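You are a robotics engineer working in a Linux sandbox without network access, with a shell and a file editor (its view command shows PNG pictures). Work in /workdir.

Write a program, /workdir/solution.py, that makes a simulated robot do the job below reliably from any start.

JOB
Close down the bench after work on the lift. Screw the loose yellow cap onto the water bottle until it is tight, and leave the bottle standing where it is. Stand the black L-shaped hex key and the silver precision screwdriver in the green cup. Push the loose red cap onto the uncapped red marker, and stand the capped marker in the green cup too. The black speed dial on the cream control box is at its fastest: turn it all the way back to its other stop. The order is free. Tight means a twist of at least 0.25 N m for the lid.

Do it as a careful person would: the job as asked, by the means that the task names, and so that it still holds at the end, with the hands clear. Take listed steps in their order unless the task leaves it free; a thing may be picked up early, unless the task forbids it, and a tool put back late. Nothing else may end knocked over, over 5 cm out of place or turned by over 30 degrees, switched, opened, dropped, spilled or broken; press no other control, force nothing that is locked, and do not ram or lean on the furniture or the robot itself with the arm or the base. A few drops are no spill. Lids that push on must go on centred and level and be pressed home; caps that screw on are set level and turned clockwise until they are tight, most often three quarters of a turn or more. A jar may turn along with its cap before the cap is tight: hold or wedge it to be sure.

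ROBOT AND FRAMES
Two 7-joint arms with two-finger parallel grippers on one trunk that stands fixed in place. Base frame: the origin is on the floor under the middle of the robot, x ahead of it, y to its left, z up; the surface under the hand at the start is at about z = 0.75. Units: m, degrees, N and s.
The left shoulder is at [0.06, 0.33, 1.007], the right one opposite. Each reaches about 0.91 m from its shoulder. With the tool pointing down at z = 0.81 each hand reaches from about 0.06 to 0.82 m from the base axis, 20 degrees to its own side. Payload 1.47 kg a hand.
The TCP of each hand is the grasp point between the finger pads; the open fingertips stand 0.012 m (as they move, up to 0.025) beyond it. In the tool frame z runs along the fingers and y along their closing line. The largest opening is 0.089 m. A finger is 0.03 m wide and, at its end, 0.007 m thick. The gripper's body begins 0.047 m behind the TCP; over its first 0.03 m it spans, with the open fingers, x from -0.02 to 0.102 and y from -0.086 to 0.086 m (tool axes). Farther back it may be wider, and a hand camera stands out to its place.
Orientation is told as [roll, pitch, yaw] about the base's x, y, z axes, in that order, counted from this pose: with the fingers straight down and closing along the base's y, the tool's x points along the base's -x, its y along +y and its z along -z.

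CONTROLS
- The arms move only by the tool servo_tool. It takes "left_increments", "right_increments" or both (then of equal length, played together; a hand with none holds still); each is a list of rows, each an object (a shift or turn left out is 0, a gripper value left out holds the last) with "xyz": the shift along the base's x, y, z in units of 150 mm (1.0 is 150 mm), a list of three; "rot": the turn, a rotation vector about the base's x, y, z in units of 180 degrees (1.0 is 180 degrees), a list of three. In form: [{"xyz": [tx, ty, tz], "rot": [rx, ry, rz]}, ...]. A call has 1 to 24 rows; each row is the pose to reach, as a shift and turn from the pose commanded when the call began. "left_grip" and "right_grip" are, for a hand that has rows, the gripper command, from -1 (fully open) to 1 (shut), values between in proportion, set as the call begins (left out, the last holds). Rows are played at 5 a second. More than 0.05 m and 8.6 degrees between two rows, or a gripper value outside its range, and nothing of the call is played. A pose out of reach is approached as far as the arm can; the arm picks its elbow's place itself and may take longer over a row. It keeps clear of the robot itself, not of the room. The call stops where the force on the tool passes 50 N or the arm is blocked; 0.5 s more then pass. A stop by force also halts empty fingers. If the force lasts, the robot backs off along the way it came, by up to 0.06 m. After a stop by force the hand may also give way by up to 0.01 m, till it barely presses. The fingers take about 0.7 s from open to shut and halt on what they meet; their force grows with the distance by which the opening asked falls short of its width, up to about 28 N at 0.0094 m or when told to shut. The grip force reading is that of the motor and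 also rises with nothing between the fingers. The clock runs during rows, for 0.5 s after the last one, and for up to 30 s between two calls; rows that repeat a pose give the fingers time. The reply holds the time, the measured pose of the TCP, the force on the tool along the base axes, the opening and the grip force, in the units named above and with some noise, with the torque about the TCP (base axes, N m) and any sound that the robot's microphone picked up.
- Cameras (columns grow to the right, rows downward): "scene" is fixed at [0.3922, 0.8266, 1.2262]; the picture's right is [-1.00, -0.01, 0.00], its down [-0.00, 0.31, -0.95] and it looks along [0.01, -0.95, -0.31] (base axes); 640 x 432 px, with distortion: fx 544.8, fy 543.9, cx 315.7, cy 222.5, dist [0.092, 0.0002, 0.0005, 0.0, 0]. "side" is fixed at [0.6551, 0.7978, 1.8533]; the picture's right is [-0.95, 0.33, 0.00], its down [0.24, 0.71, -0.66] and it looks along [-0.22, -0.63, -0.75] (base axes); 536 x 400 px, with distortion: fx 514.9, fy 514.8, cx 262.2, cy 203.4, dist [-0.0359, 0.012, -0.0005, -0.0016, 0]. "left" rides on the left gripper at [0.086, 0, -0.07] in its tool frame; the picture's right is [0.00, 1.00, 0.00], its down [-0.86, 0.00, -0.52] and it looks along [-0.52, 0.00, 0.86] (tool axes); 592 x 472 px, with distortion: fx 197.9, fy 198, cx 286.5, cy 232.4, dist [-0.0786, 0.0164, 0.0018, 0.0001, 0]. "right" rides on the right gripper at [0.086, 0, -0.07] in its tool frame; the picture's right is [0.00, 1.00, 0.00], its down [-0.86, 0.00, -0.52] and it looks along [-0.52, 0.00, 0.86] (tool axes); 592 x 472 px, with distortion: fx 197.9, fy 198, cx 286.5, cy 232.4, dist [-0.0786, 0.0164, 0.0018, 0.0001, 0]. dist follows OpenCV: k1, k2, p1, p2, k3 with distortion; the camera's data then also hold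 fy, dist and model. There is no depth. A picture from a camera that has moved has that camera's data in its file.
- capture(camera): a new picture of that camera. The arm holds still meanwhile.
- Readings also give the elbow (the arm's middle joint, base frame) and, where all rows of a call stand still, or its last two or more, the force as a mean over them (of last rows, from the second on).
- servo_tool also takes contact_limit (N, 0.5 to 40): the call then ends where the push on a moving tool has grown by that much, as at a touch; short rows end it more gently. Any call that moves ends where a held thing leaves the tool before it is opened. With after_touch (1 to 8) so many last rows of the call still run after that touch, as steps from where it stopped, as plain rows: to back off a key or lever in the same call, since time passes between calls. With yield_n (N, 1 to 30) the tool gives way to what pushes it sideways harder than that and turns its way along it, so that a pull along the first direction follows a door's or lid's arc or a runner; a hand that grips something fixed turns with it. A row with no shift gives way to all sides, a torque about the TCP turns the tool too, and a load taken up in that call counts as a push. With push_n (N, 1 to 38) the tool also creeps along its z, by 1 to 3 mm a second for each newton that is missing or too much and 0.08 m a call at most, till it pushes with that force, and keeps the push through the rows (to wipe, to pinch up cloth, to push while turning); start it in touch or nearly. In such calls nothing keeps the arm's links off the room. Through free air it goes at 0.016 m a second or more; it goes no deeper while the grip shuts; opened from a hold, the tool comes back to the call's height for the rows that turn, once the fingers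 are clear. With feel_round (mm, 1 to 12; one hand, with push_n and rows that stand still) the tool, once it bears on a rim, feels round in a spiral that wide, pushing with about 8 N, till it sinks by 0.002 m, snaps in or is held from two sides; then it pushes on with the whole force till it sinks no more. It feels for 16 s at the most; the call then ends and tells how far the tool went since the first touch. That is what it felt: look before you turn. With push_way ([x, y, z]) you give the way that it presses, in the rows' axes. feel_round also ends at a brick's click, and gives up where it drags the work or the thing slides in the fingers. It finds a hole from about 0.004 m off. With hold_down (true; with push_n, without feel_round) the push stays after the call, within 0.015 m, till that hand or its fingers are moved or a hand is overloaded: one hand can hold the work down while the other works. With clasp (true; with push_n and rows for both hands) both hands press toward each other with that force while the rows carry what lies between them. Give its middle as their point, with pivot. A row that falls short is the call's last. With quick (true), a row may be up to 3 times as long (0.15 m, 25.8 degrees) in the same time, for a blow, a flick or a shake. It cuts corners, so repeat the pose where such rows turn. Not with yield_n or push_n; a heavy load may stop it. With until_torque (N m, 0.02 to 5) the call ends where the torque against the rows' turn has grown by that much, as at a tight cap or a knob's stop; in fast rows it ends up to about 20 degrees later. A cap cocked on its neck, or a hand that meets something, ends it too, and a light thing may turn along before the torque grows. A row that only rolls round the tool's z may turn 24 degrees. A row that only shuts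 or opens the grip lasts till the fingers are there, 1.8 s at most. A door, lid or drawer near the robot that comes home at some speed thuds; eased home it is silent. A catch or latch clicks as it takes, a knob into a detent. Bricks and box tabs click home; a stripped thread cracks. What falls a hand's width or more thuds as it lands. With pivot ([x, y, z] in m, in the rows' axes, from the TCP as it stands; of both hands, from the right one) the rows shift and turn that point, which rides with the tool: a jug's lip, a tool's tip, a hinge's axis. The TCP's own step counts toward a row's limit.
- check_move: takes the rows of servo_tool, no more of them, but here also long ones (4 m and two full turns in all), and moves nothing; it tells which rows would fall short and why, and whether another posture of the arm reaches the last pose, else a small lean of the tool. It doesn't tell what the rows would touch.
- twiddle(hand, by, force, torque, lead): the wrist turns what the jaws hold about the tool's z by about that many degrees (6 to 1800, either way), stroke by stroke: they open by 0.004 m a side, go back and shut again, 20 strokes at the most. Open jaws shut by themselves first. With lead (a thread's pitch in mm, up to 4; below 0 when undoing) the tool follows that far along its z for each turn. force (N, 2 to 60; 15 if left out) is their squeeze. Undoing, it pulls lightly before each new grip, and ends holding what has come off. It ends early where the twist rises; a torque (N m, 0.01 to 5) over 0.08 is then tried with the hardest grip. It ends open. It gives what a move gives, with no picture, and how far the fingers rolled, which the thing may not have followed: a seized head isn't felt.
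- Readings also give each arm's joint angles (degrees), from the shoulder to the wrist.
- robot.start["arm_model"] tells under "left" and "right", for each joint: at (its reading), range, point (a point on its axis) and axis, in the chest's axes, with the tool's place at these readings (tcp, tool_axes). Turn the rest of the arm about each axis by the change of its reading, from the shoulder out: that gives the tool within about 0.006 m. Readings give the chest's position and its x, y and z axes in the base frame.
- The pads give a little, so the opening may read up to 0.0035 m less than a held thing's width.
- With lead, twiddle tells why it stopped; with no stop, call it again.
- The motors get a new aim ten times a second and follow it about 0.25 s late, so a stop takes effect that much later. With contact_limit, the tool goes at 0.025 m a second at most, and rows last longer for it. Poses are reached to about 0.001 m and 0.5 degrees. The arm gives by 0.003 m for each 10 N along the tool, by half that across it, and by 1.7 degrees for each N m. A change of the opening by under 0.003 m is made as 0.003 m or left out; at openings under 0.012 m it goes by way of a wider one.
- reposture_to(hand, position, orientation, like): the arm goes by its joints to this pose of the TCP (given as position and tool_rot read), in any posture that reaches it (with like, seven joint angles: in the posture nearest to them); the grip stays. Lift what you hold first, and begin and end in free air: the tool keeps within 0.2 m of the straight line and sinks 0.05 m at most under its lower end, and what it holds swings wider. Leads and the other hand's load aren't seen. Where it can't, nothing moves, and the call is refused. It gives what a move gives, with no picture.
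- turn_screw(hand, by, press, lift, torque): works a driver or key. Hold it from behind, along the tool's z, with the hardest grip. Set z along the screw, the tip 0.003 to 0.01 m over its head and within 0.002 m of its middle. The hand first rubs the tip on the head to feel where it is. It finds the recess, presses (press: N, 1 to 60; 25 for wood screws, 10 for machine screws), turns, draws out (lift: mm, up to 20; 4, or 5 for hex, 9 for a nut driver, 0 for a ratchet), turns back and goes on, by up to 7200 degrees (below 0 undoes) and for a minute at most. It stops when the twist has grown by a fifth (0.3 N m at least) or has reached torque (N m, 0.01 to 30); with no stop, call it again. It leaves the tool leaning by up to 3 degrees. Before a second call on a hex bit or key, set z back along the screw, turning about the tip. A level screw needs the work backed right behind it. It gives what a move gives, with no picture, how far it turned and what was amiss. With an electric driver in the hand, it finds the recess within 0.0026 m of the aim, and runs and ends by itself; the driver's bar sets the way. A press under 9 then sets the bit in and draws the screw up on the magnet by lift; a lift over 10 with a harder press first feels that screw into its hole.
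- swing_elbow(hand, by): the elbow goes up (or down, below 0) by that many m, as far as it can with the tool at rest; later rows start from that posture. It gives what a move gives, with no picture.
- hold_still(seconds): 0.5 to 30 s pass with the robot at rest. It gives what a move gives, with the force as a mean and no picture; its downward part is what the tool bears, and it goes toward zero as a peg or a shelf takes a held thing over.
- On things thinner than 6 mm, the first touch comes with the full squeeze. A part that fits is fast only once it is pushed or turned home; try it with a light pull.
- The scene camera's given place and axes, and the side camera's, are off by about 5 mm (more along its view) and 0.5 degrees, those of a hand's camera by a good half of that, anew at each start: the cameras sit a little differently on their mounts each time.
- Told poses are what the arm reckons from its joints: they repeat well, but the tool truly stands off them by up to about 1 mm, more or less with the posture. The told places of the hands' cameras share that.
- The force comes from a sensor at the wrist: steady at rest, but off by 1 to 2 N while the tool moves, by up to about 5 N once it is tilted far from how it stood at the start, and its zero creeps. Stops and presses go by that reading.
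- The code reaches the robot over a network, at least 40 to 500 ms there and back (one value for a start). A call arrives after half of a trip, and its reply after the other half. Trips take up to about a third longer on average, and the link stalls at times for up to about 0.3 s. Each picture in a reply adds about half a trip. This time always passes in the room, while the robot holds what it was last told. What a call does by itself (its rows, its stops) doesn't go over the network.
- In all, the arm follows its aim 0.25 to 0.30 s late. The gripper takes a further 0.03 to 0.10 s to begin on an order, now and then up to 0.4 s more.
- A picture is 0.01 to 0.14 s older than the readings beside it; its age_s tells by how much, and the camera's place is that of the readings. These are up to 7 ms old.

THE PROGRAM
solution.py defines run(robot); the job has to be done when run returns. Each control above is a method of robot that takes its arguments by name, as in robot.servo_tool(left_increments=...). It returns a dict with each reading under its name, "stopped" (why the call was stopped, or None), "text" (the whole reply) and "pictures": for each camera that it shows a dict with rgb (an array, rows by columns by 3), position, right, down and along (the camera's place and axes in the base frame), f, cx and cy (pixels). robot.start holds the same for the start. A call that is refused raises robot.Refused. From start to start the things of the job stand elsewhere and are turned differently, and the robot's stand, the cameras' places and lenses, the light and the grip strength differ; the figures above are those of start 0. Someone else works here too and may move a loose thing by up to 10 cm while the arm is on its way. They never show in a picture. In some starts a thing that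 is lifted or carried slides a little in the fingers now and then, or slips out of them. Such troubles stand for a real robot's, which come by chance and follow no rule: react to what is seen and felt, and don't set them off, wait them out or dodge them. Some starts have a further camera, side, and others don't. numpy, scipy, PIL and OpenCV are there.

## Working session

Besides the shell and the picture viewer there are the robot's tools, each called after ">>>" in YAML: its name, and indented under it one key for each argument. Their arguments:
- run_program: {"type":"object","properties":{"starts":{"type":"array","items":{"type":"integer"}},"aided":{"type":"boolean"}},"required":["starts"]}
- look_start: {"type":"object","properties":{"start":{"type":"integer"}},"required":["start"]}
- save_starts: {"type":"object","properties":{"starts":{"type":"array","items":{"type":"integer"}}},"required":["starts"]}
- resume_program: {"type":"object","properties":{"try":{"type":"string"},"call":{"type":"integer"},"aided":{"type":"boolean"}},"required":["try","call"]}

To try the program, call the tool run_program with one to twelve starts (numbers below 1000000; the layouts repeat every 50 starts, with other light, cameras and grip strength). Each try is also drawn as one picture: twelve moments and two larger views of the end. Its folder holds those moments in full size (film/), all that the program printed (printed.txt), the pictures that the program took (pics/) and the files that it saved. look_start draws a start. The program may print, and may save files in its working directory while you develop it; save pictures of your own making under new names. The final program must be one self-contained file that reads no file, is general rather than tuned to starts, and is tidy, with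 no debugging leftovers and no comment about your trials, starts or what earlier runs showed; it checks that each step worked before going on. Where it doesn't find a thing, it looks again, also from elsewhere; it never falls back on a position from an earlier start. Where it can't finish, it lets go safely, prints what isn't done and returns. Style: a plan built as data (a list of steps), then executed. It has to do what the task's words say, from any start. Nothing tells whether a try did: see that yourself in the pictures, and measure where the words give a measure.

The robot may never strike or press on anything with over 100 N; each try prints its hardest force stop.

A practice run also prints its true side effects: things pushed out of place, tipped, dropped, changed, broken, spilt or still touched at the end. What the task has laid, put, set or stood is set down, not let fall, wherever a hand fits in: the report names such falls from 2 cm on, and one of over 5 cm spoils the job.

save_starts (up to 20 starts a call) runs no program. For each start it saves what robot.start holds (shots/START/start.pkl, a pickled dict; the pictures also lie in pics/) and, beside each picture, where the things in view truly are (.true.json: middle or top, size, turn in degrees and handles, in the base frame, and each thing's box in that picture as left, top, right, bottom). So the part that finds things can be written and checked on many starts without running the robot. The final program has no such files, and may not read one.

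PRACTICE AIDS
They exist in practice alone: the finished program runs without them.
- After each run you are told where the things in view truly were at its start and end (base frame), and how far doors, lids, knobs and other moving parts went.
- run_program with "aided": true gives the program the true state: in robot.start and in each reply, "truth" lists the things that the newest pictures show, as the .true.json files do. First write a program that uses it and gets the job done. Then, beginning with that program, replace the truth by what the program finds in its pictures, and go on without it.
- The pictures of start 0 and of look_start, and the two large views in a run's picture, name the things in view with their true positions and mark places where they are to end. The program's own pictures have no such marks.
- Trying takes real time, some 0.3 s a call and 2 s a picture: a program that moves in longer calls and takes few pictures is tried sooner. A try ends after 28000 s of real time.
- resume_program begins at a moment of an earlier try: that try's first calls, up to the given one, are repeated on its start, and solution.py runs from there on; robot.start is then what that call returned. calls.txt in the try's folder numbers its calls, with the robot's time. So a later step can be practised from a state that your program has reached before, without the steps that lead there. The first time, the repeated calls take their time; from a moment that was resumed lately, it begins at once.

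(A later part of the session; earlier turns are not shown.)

```bash
cd /workdir; cat src/d_motion.py src/e_bench.py
```

```text
# ---------------------------------------------------------------- the robot's controls

class Rig:
    """The robot's controls and readings, in terms of poses."""

    def __init__(self, robot):
        self.robot, self.state, self.heard = robot, dict(robot.start), ""
        self.arms = {hand: Arm(robot.start, hand) for hand in HANDS}

    def call(self, name, **arguments):
        try:
            reply = getattr(self.robot, name)(**arguments)
        except self.robot.Refused as refusal:
            raise Trouble(f"{name} was refused: {refusal}") from None
        self.state.update(reply)
        self.heard += str(reply.get("heard", ""))
        return reply

    def pose(self, hand):
        return reading_to_pose(self.state[hand + "_position"], self.state[hand + "_tool_rot"])

    def joints(self, hand):
        return np.radians(self.state[hand + "_joint angles"])

    def opening(self, hand):
        return self.state[hand + "_opening"]

    def force(self, hand):
        return np.array(self.state[hand + "_ft_force"])

    def moment(self, hand):
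        return np.array(self.state[hand + "_moment"])

    def picture(self, hand):
        return self.call("capture", camera=hand)["pictures"][hand]

    def play(self, hand, path, opening=None, **options):
        """Plays the poses as rows, and tells why if it was stopped on the way."""
        if opening is not None:
            options[hand + "_grip"] = float(np.clip(1 - 2 * opening / FULL_OPEN, -1, 1))
        base = self.pose(hand)
        for first in range(0, len(path), 24):
            poses = path[first:first + 24]
            options[hand + "_increments"] = [{"xyz": (shift / 0.15).tolist(), "rot": (spin / np.pi).tolist()}
                                             for shift, spin in zip(*difference(base, poses))]
            stopped = self.call("servo_tool", **options)["stopped"]
            if stopped:
                return stopped
            base = poses[-1]
        return ""

    def spheres(self, hand):
        """Spheres that fill the arm and its hand."""
        return np.concatenate([moved_spheres(self.pose(hand), gripper_spheres(self.opening(hand))),
                               self.arms[hand].link_spheres(self.joints(hand)[None])[0]])


# ---------------------------------------------------------------- keeping clear

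def skin(spheres, count=120):
    """Points all over the spheres; one without a radius is a point."""
    height = np.linspace(-1, 1, count)[:, None]
    ball = heading(137.508 * np.arange(count)) * np.sqrt(1 - height ** 2) + height * Z
    thick = spheres[spheres[:, 3] > 0]
    skins = thick[:, None, :3] + thick[:, None, 3:] * ball
    return np.concatenate([spheres[spheres[:, 3] == 0, :3], skins.reshape(-1, 3)])


def least_gap(first, second):
    """The least gap between two sets of spheres, for each pair of stacked sets."""
    distance = np.linalg.norm(first[..., :, None, :3] - second[..., None, :, :3], axis=-1)
    return (distance - first[..., :, None, 3] - second[..., None, :, 3]).min((-1, -2))


class Space:
    """What one arm has to keep clear of, with its fingers at some opening and maybe a load between them."""

    def __init__(self, arm, obstacles, opening, load=None):
        self.arm, self.tree = arm, cKDTree(obstacles, balanced_tree=False)
        self.hand = gripper_spheres(opening)
        self.body = self.hand[self.hand[:, 3] > 0.01]
        self.all = self.hand if load is None else np.concatenate([self.hand, load])

    def gaps(self, spheres):
        distance = self.tree.query(spheres[..., :3], distance_upper_bound=spheres[..., 3].max() + 0.04)[0]
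        return np.minimum(distance - spheres[..., 3], 0.04).min(-1)

    def hand_gaps(self, poses):
        """The gap round the hand and its load; fingers and load may reach down to the bench."""
        body = moved_spheres(poses, self.body)
        over_bench = body[..., 2] - body[..., 3] - TABLE
        from_base = np.linalg.norm(body[..., :2] - self.arm.shoulder[:2], axis=-1) - body[..., 3] - 0.09
        return np.minimum(self.gaps(moved_spheres(poses, self.all)), np.minimum(over_bench, from_base).min(-1))

    def link_gaps(self, postures):
        links = self.arm.link_spheres(postures)
        return np.minimum(self.gaps(links), (links[..., 2] - links[..., 3]).min(-1) - TABLE)

    def lowest(self, poses):
        spheres = moved_spheres(poses, self.all)
        return (spheres[..., 2] - spheres[..., 3]).min(-1)

    def merits(self, poses, need=0.004):
        """How roomy and comfortable each pose is for the arm; minus infinity where it can't be used."""
        merits, gaps = np.full(len(poses), -np.inf), self.hand_gaps(poses)
        free = np.flatnonzero(gaps > need)
        if len(free):
            postures, comfort = self.arm.solve(poses[free])
            usable = (comfort > 0) & (self.link_gaps(postures) > 0.015)
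            merits[free[usable]] = (120 * np.minimum(gaps[free], 0.014) + 3 * np.minimum(comfort, 0.35))[usable]
        return merits

    def is_free(self, path, need):
        return self.hand_gaps(np.concatenate([path] + [between(A, B, 0.012, 4.0) for A, B in zip(path, path[1:])])
                              ).min() >= need

    def joint_path(self, start, end):
        """Rows that take the arm evenly by its joints from one posture to another."""
        poses = self.arm.forward(np.linspace(start, end, 300))[0]
        shift, spin = difference(poses[:-1], poses[1:])
        length = np.cumsum(np.maximum(np.linalg.norm(shift, axis=1) / 0.04, np.linalg.norm(spin, axis=1) / 0.125))
        marks = np.linspace(0, length[-1], 2 + int(length[-1]))[1:]
        return poses[1 + np.minimum(np.searchsorted(length, marks), len(length) - 1)]

    def route(self, start, posture, goal, onward=None):
        """Rows from the start up, across and down to the goal, from where the arm can go onward; else None."""
        def raised(T, level, pull):
            rise = max(0.0, level - self.lowest(T))
            return shifted(T, rise * Z + min(pull, rise) * unit((self.arm.shoulder - T[:3, 3]) * (1, 1, 0)))

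        ends = self.hand_gaps(np.array([start, goal]))
        needs, floor = np.minimum(ends - 0.002, 0.004), min(self.lowest(start), self.lowest(goal)) - 0.01
        across = 0.02 if len(self.all) == len(self.hand) else 0.03
        for level, pull in itertools.product((0.0, 0.83, 0.9, 1.0, 1.06, 1.14), (0.0, 0.1)):
            up, over = raised(start, level, pull), raised(goal, level, pull)
            rise, fall = between(start, up), between(over, goal)
            if not (self.is_free(np.array([start, up]), needs[0]) and self.is_free(np.array([over, goal]), needs[1])):
                continue
            risen, (wanted, comfort) = self.arm.follow(posture, rise), self.arm.solve(over[None])
            if risen is None or comfort[0] < -0.1:
                continue
            short = np.linalg.norm(difference(up, over)[0]) < 0.04
            need = min(across, self.hand_gaps(np.array([up, over])).min() - 0.002) if short else across
            for middle in (between(up, over), self.joint_path(risen[-1], wanted[0])):
                if self.lowest(middle).min() < floor or not self.is_free(np.array([up, *middle]), max(need, 0.002)):
                    continue
                path = np.array([*rise, up, *middle, over, *fall, goal])
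                postures = self.arm.follow(posture, path if onward is None else np.concatenate([path, onward]))
                if (postures is not None and self.arm.comfort(postures[len(path) - 1]) > -0.03
                        and self.link_gaps(postures).min() > min(0.01, self.link_gaps(posture[None])[0] - 0.003)):
                    return path
        return None


def best_first(merits, count):
    order = np.argsort(-merits)[:count]
    return order[np.isfinite(merits[order])]


def straddle(point, camera_side, lean, roll, opening, gap):
    """Tool poses with the fingers astride a level bar through the point, their lowest corner at the height gap.

    The bar runs toward camera_side; the fingers lean along it and roll round it.
    """
    camera_side, lean, roll = np.broadcast_arrays(camera_side, lean, roll)
    upright = turn(Z, camera_side) @ turn(X, roll)
    T = upright @ tool((0, 0, 0), 0.0, lean)
    anchor = np.stack([-0.015 * np.clip(lean / 15, -1, 1), 0 * lean, 0 * lean + fingertip(opening)], -1)
    T = shifted(T, point - (T[..., :3, :3] @ anchor[..., None])[..., 0])
    lowest = apply(T, finger_corners(opening))[..., 2].min(-1)
    return shifted(T, upright[..., :3, 2] * ((gap - lowest) / upright[..., 2, 2])[..., None])


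# ---------------------------------------------------------------- what is where, and getting about

PARKED = {hand: tool((0.3, 0.52 * SIDE[hand], 1.08), 70.0 * SIDE[hand]) for hand in HANDS}
LOOKOUTS = [((0.42, 0.3, 1.05), 80.0), ((0.55, 0.16, 1.05), 10.0), ((0.36, 0.12, 1.05), 120.0),
            ((0.56, 0.4, 1.05), 30.0), ((0.33, 0.42, 1.05), -40.0), ((0.42, 0.1, 1.05), -30.0)]
WIDTHS = {"lid": 2 * LID_RADIUS, "cap": 2 * PEN_RADIUS, "marker": 2 * PEN_RADIUS, "capped marker": 2 * PEN_RADIUS,
          "key": 2 * KEY_RADIUS, "screwdriver": 2 * DRIVER_RADIUS}


def near(T, name, reach=0.14):
    x, y, _ = at(T, SHAPES[name].middle)
    return x - reach, x + reach, y - reach, y + reach


def apart(name, A, B):
    """How far the thing's outline lies apart between two of its poses."""
    return np.linalg.norm(apply(A, SHAPES[name].outline) - apply(B, SHAPES[name].outline), axis=1).max()


class Bench:
    """Keeps track of the things, looks at them and moves the hands among them."""

    def __init__(self, robot):
        self.rig, self.random = Rig(robot), np.random.default_rng(0)
        self.loose = ["cup", "box", "bottle", "marker", "lid", "cap", "screwdriver", "key"]
        self.things, self.in_cup, self.held = {}, {}, {}
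        self.top, self.clutter, self.wood = None, np.zeros((0, 3)), dict.fromkeys(HANDS, WOOD)
        self.first_pictures = {hand: [robot.start["pictures"][hand]] for hand in HANDS}
        self.mounts = {hand: np.linalg.inv(self.rig.pose(hand)) @ told_camera(self.first_pictures[hand][0])
                       for hand in HANDS}
        self.first_stances = [self.stance(hand, self.first_pictures[hand][0]) for hand in HANDS]

    def carrier(self, name):
        return next((hand for hand, (load, _) in self.held.items() if load == name), None)

    def carried(self, hand):
        return self.rig.pose(hand) @ self.held[hand][1]

    def poses(self):
        """Where each thing is whose place is known."""
        return {**self.things, **{name: self.things["cup"] @ T for name, T in self.in_cup.items() if "cup" in self.things},
                **{name: self.carried(hand) for hand, (name, _) in self.held.items()}}

    # ---- looking

    def stance(self, hand, picture):
        """A picture with the pose of its hand and the pieces of the robot that may be in it."""
        other = OTHER[hand]
        pieces = [apply(self.rig.pose(h), piece) for h in HANDS for piece in gripper_outlines(self.rig.opening(h))]
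        spheres = self.rig.spheres(other)
        pieces += [skin(sphere[None] * (1, 1, 1, 1.15), 40) for sphere in spheres[spheres[:, 3] > 0.02]]
        return hand, picture, self.rig.pose(hand), pieces

    def view(self, hand, picture, T, pieces):
        view = View(picture, T @ self.mounts[hand], self.wood[hand])
        view.hide(pieces)
        view.cues()
        self.wood[hand] = view.wood
        if self.top is not None:
            view.back_with(self.top)
        return view

    def look(self, hand):
        return self.view(*self.stance(hand, self.rig.picture(hand)))

    def without_others(self, views, *names):
        pieces = [piece for name, T in self.poses().items() if name not in names for piece in pieces_of(name, T)]
        return [view.hiding(pieces) for view in views]

    def refit(self, name, views):
        """Finds a thing again at or near its last place; forgets it if it is not there."""
        last = self.things.pop(name)
        T, _ = search(name, self.without_others(views), near(last, name), [last])
        if T is not None:
            self.things[name] = T
        return T

    def notice_changes(self, views, *but):
        """Follows any thing that the views show to have left its place."""
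        for name, last in list(self.things.items()):
            shape = SHAPES[name]
            clear = [] if name in but else self.without_others(views, name)
            if (any(patch.shares.min() > 0.5 for patch in patches_of(shape, last, clear, 0.9))
                    and match_of(shape, last, clear, 1.6) < 0.6 * shape.least_match):
                T, _ = search(name, clear, near(last, name), [last])
                self.things[name] = last if T is None else T

    def missing(self):
        return [name for name in self.loose if name not in self.poses()]

    def lookout_stances(self, lookout):
        (x, y, z), camera_side = lookout
        stances = []
        for hand in HANDS:
            if self.go(hand, tool((x, y * SIDE[hand], z), camera_side * SIDE[hand])[None]) is not None:
                stances.append(self.stance(hand, self.rig.picture(hand)))
        return stances

    def first_views(self):
        """Looks over the bench, and learns from that how the cameras sit and where the bench ends."""
        stances = self.first_stances + self.lookout_stances(LOOKOUTS[0]) + self.lookout_stances(LOOKOUTS[1])
        for hand in HANDS:
            pictures = [picture for h, picture, _, _ in stances if h == hand]
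            self.mounts[hand] = find_mount(pictures, self.mounts[hand], self.rig.opening(hand))
        views = [self.view(*stance) for stance in stances]
        self.top = find_bench_top(views)
        for view in views:
            view.back_with(self.top)
        return views

    def survey(self):
        """Looks from one place after another until every loose thing is found."""
        first = self.top is None
        views, lookouts = (self.first_views(), LOOKOUTS[2:]) if first else ([], LOOKOUTS)
        for lookout in [None] * first + lookouts:
            if lookout:
                views += [self.view(*stance) for stance in self.lookout_stances(lookout)]
                self.notice_changes(views[-2:])
            for name in self.missing() if views else []:
                T, _ = search(name, self.without_others(views))
                if T is not None:
                    self.things[name] = T
            if not self.missing():
                break
        if first:
            self.clutter = find_clutter(self.without_others(views))

    def locate(self, name):
        if name not in self.things:
            self.survey()
        if name not in self.things:
            raise Trouble(f"the {name} is not to be seen")
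        return self.things[name]

    def watch(self, hand, point, leans, distances, along=None):
        """A view of the point from this hand, if it can be from about that direction; None if out of reach."""
        sides, lean = self.random.uniform(-180, 180, 400), self.random.uniform(*leans, 400)
        distance = self.random.uniform(*distances, 400)
        poses = tool(point, sides, lean) @ pose(-distance[:, None] * Z)
        merits = self.space(hand).merits(poses, 0.03) - 8 * distance
        if along is not None:
            merits += 2.5 * abs(poses[:, :3, 2] @ along)
        others = np.concatenate([self.rig.spheres(OTHER[hand])] + [
            moved_spheres(T, SHAPES[name].spheres[::20]) for name, T in self.things.items() if "bottle" in name])
        sight = np.linspace(at(poses, self.mounts[hand][:3, 3]), point, 8, axis=1)[:, :6]
        merits -= 4 * (least_gap(np.pad(sight, ((0, 0), (0, 0), (0, 1))), others) < 0.02)
        return None if self.go(hand, poses[best_first(merits, 6)]) is None else self.look(hand)

    def refit_load(self, hand, views, *beside):
        """Finds how the load really sits: it can have slid between the pads, or turned on them."""
        name, grip = self.held[hand]
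        shape, T, views = SHAPES[name], self.rig.pose(hand), self.without_others(views, name, *beside)
        pinch = T @ pose((0, 0, fingertip(WIDTHS[name]) - 0.008))
        slides = [pinch @ pose((x, 0, z)) @ turn(Y, angle) @ np.linalg.inv(pinch) @ T @ grip
                  for x, z in ((0, 0), (-0.009, 0), (0.009, 0), (0, 0.009)) for angle in (0, -8, 8, -17, 17, -28, 28)]
        starts = [slides[0], max(slides, key=lambda slid: match_of(shape, slid, views, 2.0))]
        fits = [refine(shape, start, views, T[:3, [0, 2]].T, [T[:3, 1]]) for start in starts]
        match, fit = max(((match_of(shape, fit, views), fit) for fit in fits), key=lambda pair: pair[0])
        if match > 0.7 * shape.least_match:
            self.held[hand] = name, np.linalg.inv(T) @ fit
        return match

    # ---- moving

    def space(self, hand, leave_out=(), opening=None, loaded=True):
        """What this hand has to keep clear of, but for the things or the other hand that are left out."""
        name, grip = self.held.get(hand, (None, None))
        base = [(*self.rig.arms[OTHER[hand]].shoulder[:2], z, 0.085) for z in np.arange(0.8, 1.05, 0.05)]
        spheres = [moved_spheres(T, SHAPES[thing].spheres) for thing, T in self.poses().items()
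                   if thing not in leave_out and thing != name]
        spheres += [base] + ([] if OTHER[hand] in leave_out else [self.rig.spheres(OTHER[hand])])
        load = None
        if name and loaded:
            load = moved_spheres(grip, SHAPES[name].spheres[::1 + len(SHAPES[name].spheres) // 60])
        return Space(self.rig.arms[hand], np.concatenate([skin(np.concatenate(spheres)), self.clutter]),
                     self.rig.opening(hand) if opening is None else opening, load)

    def play(self, hand, path, opening=None, **options):
        """Moves a hand, and makes sure afterwards that neither hand has lost its load."""
        stopped = self.rig.play(hand, path, opening, **options)
        for carrier, (name, _) in list(self.held.items()):
            if self.rig.opening(carrier) < 0.45 * WIDTHS[name]:
                del self.held[carrier]
                self.rig.call("hold_still", seconds=2.0)
                raise Trouble(f"the {name} slipped from the fingers")
        return stopped

    def line(self, hand, goal, opening=None, step=0.04, **options):
        path = between(self.rig.pose(hand), goal, step)
        return self.play(hand, np.concatenate([path, path[-1:]]), opening, **options)

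    def shift(self, hand, by, **options):
        return self.line(hand, shifted(self.rig.pose(hand), by), **options)

    def fingers(self, hand, opening):
        self.play(hand, self.rig.pose(hand)[None], opening)

    def release(self, hand, by=0.012):
        self.held.pop(hand, None)
        self.fingers(hand, self.rig.opening(hand) + by)

    def go(self, hand, goals, opening=None, onward=None):
        """Takes the hand to the first of the goals to which there is a way; gives its number, or None."""
        space, start = self.space(hand, opening=opening), self.rig.pose(hand)
        for k, goal in enumerate(goals):
            path = space.route(start, self.rig.joints(hand), goal, None if onward is None else onward(k))
            if path is not None:
                stopped = self.play(hand, path, opening)
                shift, spin = difference(self.rig.pose(hand), goal)
                if stopped or np.linalg.norm(shift) > 0.008 or np.linalg.norm(spin) > 0.07:
                    raise Trouble(f"the {hand} hand did not get through: {stopped or 'it fell short'}")
                return k
        return None

    def park(self, hand):
        if np.linalg.norm(difference(self.rig.pose(hand), PARKED[hand])[0]) > 0.1:
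            self.go(hand, shifted(PARKED[hand], np.array([0 * Z, 0.08 * Z, 0.08 * X])))
```

```bash
cd /workdir; cat src/f_handling.py
```

```text
# ---------------------------------------------------------------- picking up and setting down

@dataclass
class Hold:
    """How a lying thing may be taken: the least, best and most of each measure."""
    along: tuple            # the place on its axis
    lean: tuple             # the fingers' lean toward its free end, degrees
    free_end: float         # 1 or -1: the way along its axis to the end that sticks out of the hand
    roll: float = 12.0


HOLDS = {
    "key": [Hold((0.077, 0.084, 0.087), (36.0, 47.0, 56.0), -1.0, roll=4.0)],
    "screwdriver": [Hold((0.01, 0.028, 0.045), (0.0, 30.0, 52.0), 1.0)],
    "marker": [Hold((0.012, 0.032, 0.052), (-15.0, 10.0, 45.0), 1.0)],
    "capped marker": [Hold((0.008, 0.015, 0.024), (20.0, 42.0, 55.0), 1.0),
                      Hold((0.111, 0.12, 0.127), (20.0, 42.0, 55.0), -1.0)],
    "cap": [Hold((0.03, 0.035, 0.04), (15.0, 35.0, 55.0), -1.0)],
}
UPRIGHT_HOLDS = {"lid": (0.0045, 50.0), "cap": (0.022, 25.0)}       # the fingertips' height, the most lean
PLAY, HOVER = 0.016, 0.07


class Handler(Bench):
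    """Takes things from the bench and sets them down on it."""

    def grasps(self, name, T, anyhow=False, count=500):
        """Tool poses that take the resting thing, and how well each agrees with its hold."""
        opening, random = WIDTHS[name] + PLAY, self.random
        if not SHAPES[name].has_heading(T):
            height, most = UPRIGHT_HOLDS[name]
            lean = most * np.maximum(random.uniform(-0.7, 1, count), 0)
            poses = straddle(T[:3, 3], random.uniform(-180, 180, count), lean, 0.0, WIDTHS[name], TABLE + height)
            return poses, -0.05 * lean
        holds = HOLDS[name]
        if anyhow:
            length = np.ptp(SHAPES[name].outline[:, 2])
            holds = [Hold((0.012, 0.5 * length, min(length - 0.008, 0.11)), (0.0, 0.0, 52.0), end, holds[0].roll)
                     for end in (1.0, -1.0)]
        poses, merits = [], []
        for hold in holds:
            along, lean = random.triangular(*hold.along, count), random.uniform(hold.lean[0], hold.lean[2], count)
            roll = hold.roll * random.uniform(-1, 1, count) * (random.random(count) < 0.5)
            side = bearing(hold.free_end * T[:3, 2])
            poses.append(straddle(T[:3, 3] + along[:, None] * T[:3, 2], side, lean, roll, opening, TABLE + 0.0004))
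            merits.append(-25 * abs(along - hold.along[1]) - 0.02 * abs(lean - hold.lean[1]) - 0.06 * abs(roll))
        return np.concatenate(poses), np.concatenate(merits)

    def choose_grasps(self, name, hands, suits, anyhow):
        """Hands and grasps, the best first; suits tells how well a hand and grip serve what comes next."""
        T, choices = self.locate(name), []
        poses, merits = self.grasps(name, T, anyhow)
        for hand in hands:
            space = self.space(hand, [name, OTHER[hand]], WIDTHS[name] + PLAY)
            total = merits + space.merits(poses)
            best = best_first(total, 40)
            hovers = space.merits(shifted(poses[best], HOVER * Z))
            for k in best[np.isfinite(hovers)][::3]:
                choices.append((total[k] + (suits(hand, np.linalg.inv(poses[k]) @ T) if suits else 0.0), hand, poses[k]))
        return [choice[1:] for choice in sorted(choices, key=lambda choice: -choice[0]) if np.isfinite(choice[0])]

    def hover_over(self, name, choices):
        """Takes a hand over the thing for one of the grasps; gives the hand and its grip, or None."""
        for hand in dict.fromkeys(hand for hand, _ in choices):
            self.park(OTHER[hand])
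            grasps = np.array([grasp for h, grasp in choices if h == hand][:5])
            k = self.go(hand, shifted(grasps, HOVER * Z), WIDTHS[name] + PLAY, lambda k: grasps[k][None])
            if k is not None:
                return hand, np.linalg.inv(grasps[k]) @ self.things[name]
        return None

    def close_in(self, hand, name, grip):
        """Lowers the open fingers round the thing, looking on the way; False if it is no longer there."""
        for height in (0.024, 0.0):
            last, views = self.things[name], [self.look(hand)]
            self.notice_changes(views, name)
            T = self.refit(name, views)
            if T is None or apart(name, last, T) > 0.015:
                return False
            grasp = T @ np.linalg.inv(grip)
            if self.space(hand, [name]).hand_gaps(grasp) < 0.001:
                return False
            self.line(hand, shifted(grasp, (self.rig.pose(hand) - grasp)[2, 3] * Z))
            self.line(hand, shifted(grasp, height * Z), step=0.005 if height else 0.003, contact_limit=4.0)
            if self.rig.pose(hand)[2, 3] > grasp[2, 3] + height + 0.003:
                return False
        return True

    def take(self, name, hands, suits=None, anyhow=False):
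        """Picks a thing up, first moving it to a better place if need be; gives the hand that has it."""
        for _ in range(5):
            reached = self.hover_over(name, self.choose_grasps(name, hands, suits, anyhow))
            if reached is None and anyhow:
                break
            if reached is None:
                self.set_down(self.take(name, [hand for hand in HANDS if hand not in self.held], anyhow=True))
                continue
            hand, grip = reached
            if self.close_in(hand, name, grip):
                self.fingers(hand, 0.0)
                if abs(self.rig.opening(hand) - WIDTHS[name]) < 0.004:
                    self.held[hand] = name, centred(name, np.linalg.inv(self.rig.pose(hand)) @ self.things.pop(name))
                    self.shift(hand, HOVER * Z, step=0.02)
                    return hand
                self.fingers(hand, WIDTHS[name] + PLAY)
            self.shift(hand, HOVER * Z)
        raise Trouble(f"found no way to pick up the {name}")

    def set_down(self, hand):
        """Lays the load on a free place in front of the robot, its free end away from the robot."""
        name, grip = self.held[hand]
        self.park(OTHER[hand])
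        spots = self.random.uniform((0.4, -0.25, 0.0), (0.58, 0.25, 0.0), (800, 3))
        headings = self.random.uniform(-180, 180, 800)
        rests = [rest for rest in SHAPES[name].rests
                 for rest in (rest @ turn(Z, np.arange(0, 360, 5.0) if SHAPES[name].round else [0.0]))]
        rest = min(rests, key=lambda rest: self.tilt_of(rest @ np.linalg.inv(grip)))
        rest = shifted(rest, -at(rest, SHAPES[name].middle) * (1, 1, 0))
        places = pose(spots) @ turn(Z, headings) @ rest
        space = self.space(hand, opening=WIDTHS[name] + PLAY)
        goals = places @ np.linalg.inv(grip)
        room = space.tree.query(apply(places, SHAPES[name].outline[::6]) + 0.02 * Z)[0].min(-1)
        merits = space.merits(goals) + 40 * np.minimum(room, 0.11) + 20 * np.minimum(spots[:, 0], 0.46)
        if SHAPES[name].has_heading(rest):
            merits += 2 * HOLDS[name][0].free_end * places[:, 0, 2]
        best = best_first(merits, 6)
        k = self.go(hand, shifted(goals[best], 0.04 * Z), onward=lambda k: goals[best[k]][None])
        if k is None:
            raise Trouble(f"found no place to set down the {name}")
        self.line(hand, shifted(goals[best[k]], -0.004 * Z), step=0.003, contact_limit=3.0)
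        self.things[name] = places[best[k]]
        self.release(hand, PLAY)
        self.shift(hand, HOVER * Z)
        self.refit(name, [self.look(hand)])

    @staticmethod
    def tilt_of(T):
        """How far a tool pose is from pointing down with its fingers side by side and its camera on top."""
        return T[2, 2] + 2 * abs(T[2, 1]) + 2 * max(0.0, -T[2, 0] - 0.3)


def centred(name, grip):
    """The grip after the pads have brought the thing's axis into the plane between them."""
    axis, point = grip[:3, 2], at(grip, (0, 0, np.clip(-grip[:3, 3] @ grip[:3, 2], 0, None)))
    squared = turned(grip, point, unit(np.cross(axis, unit(axis * (1, 0, 1))) + 1e-12), np.degrees(abs(np.arcsin(axis[1]))))
    return shifted(squared, -point[1] * Y)
```

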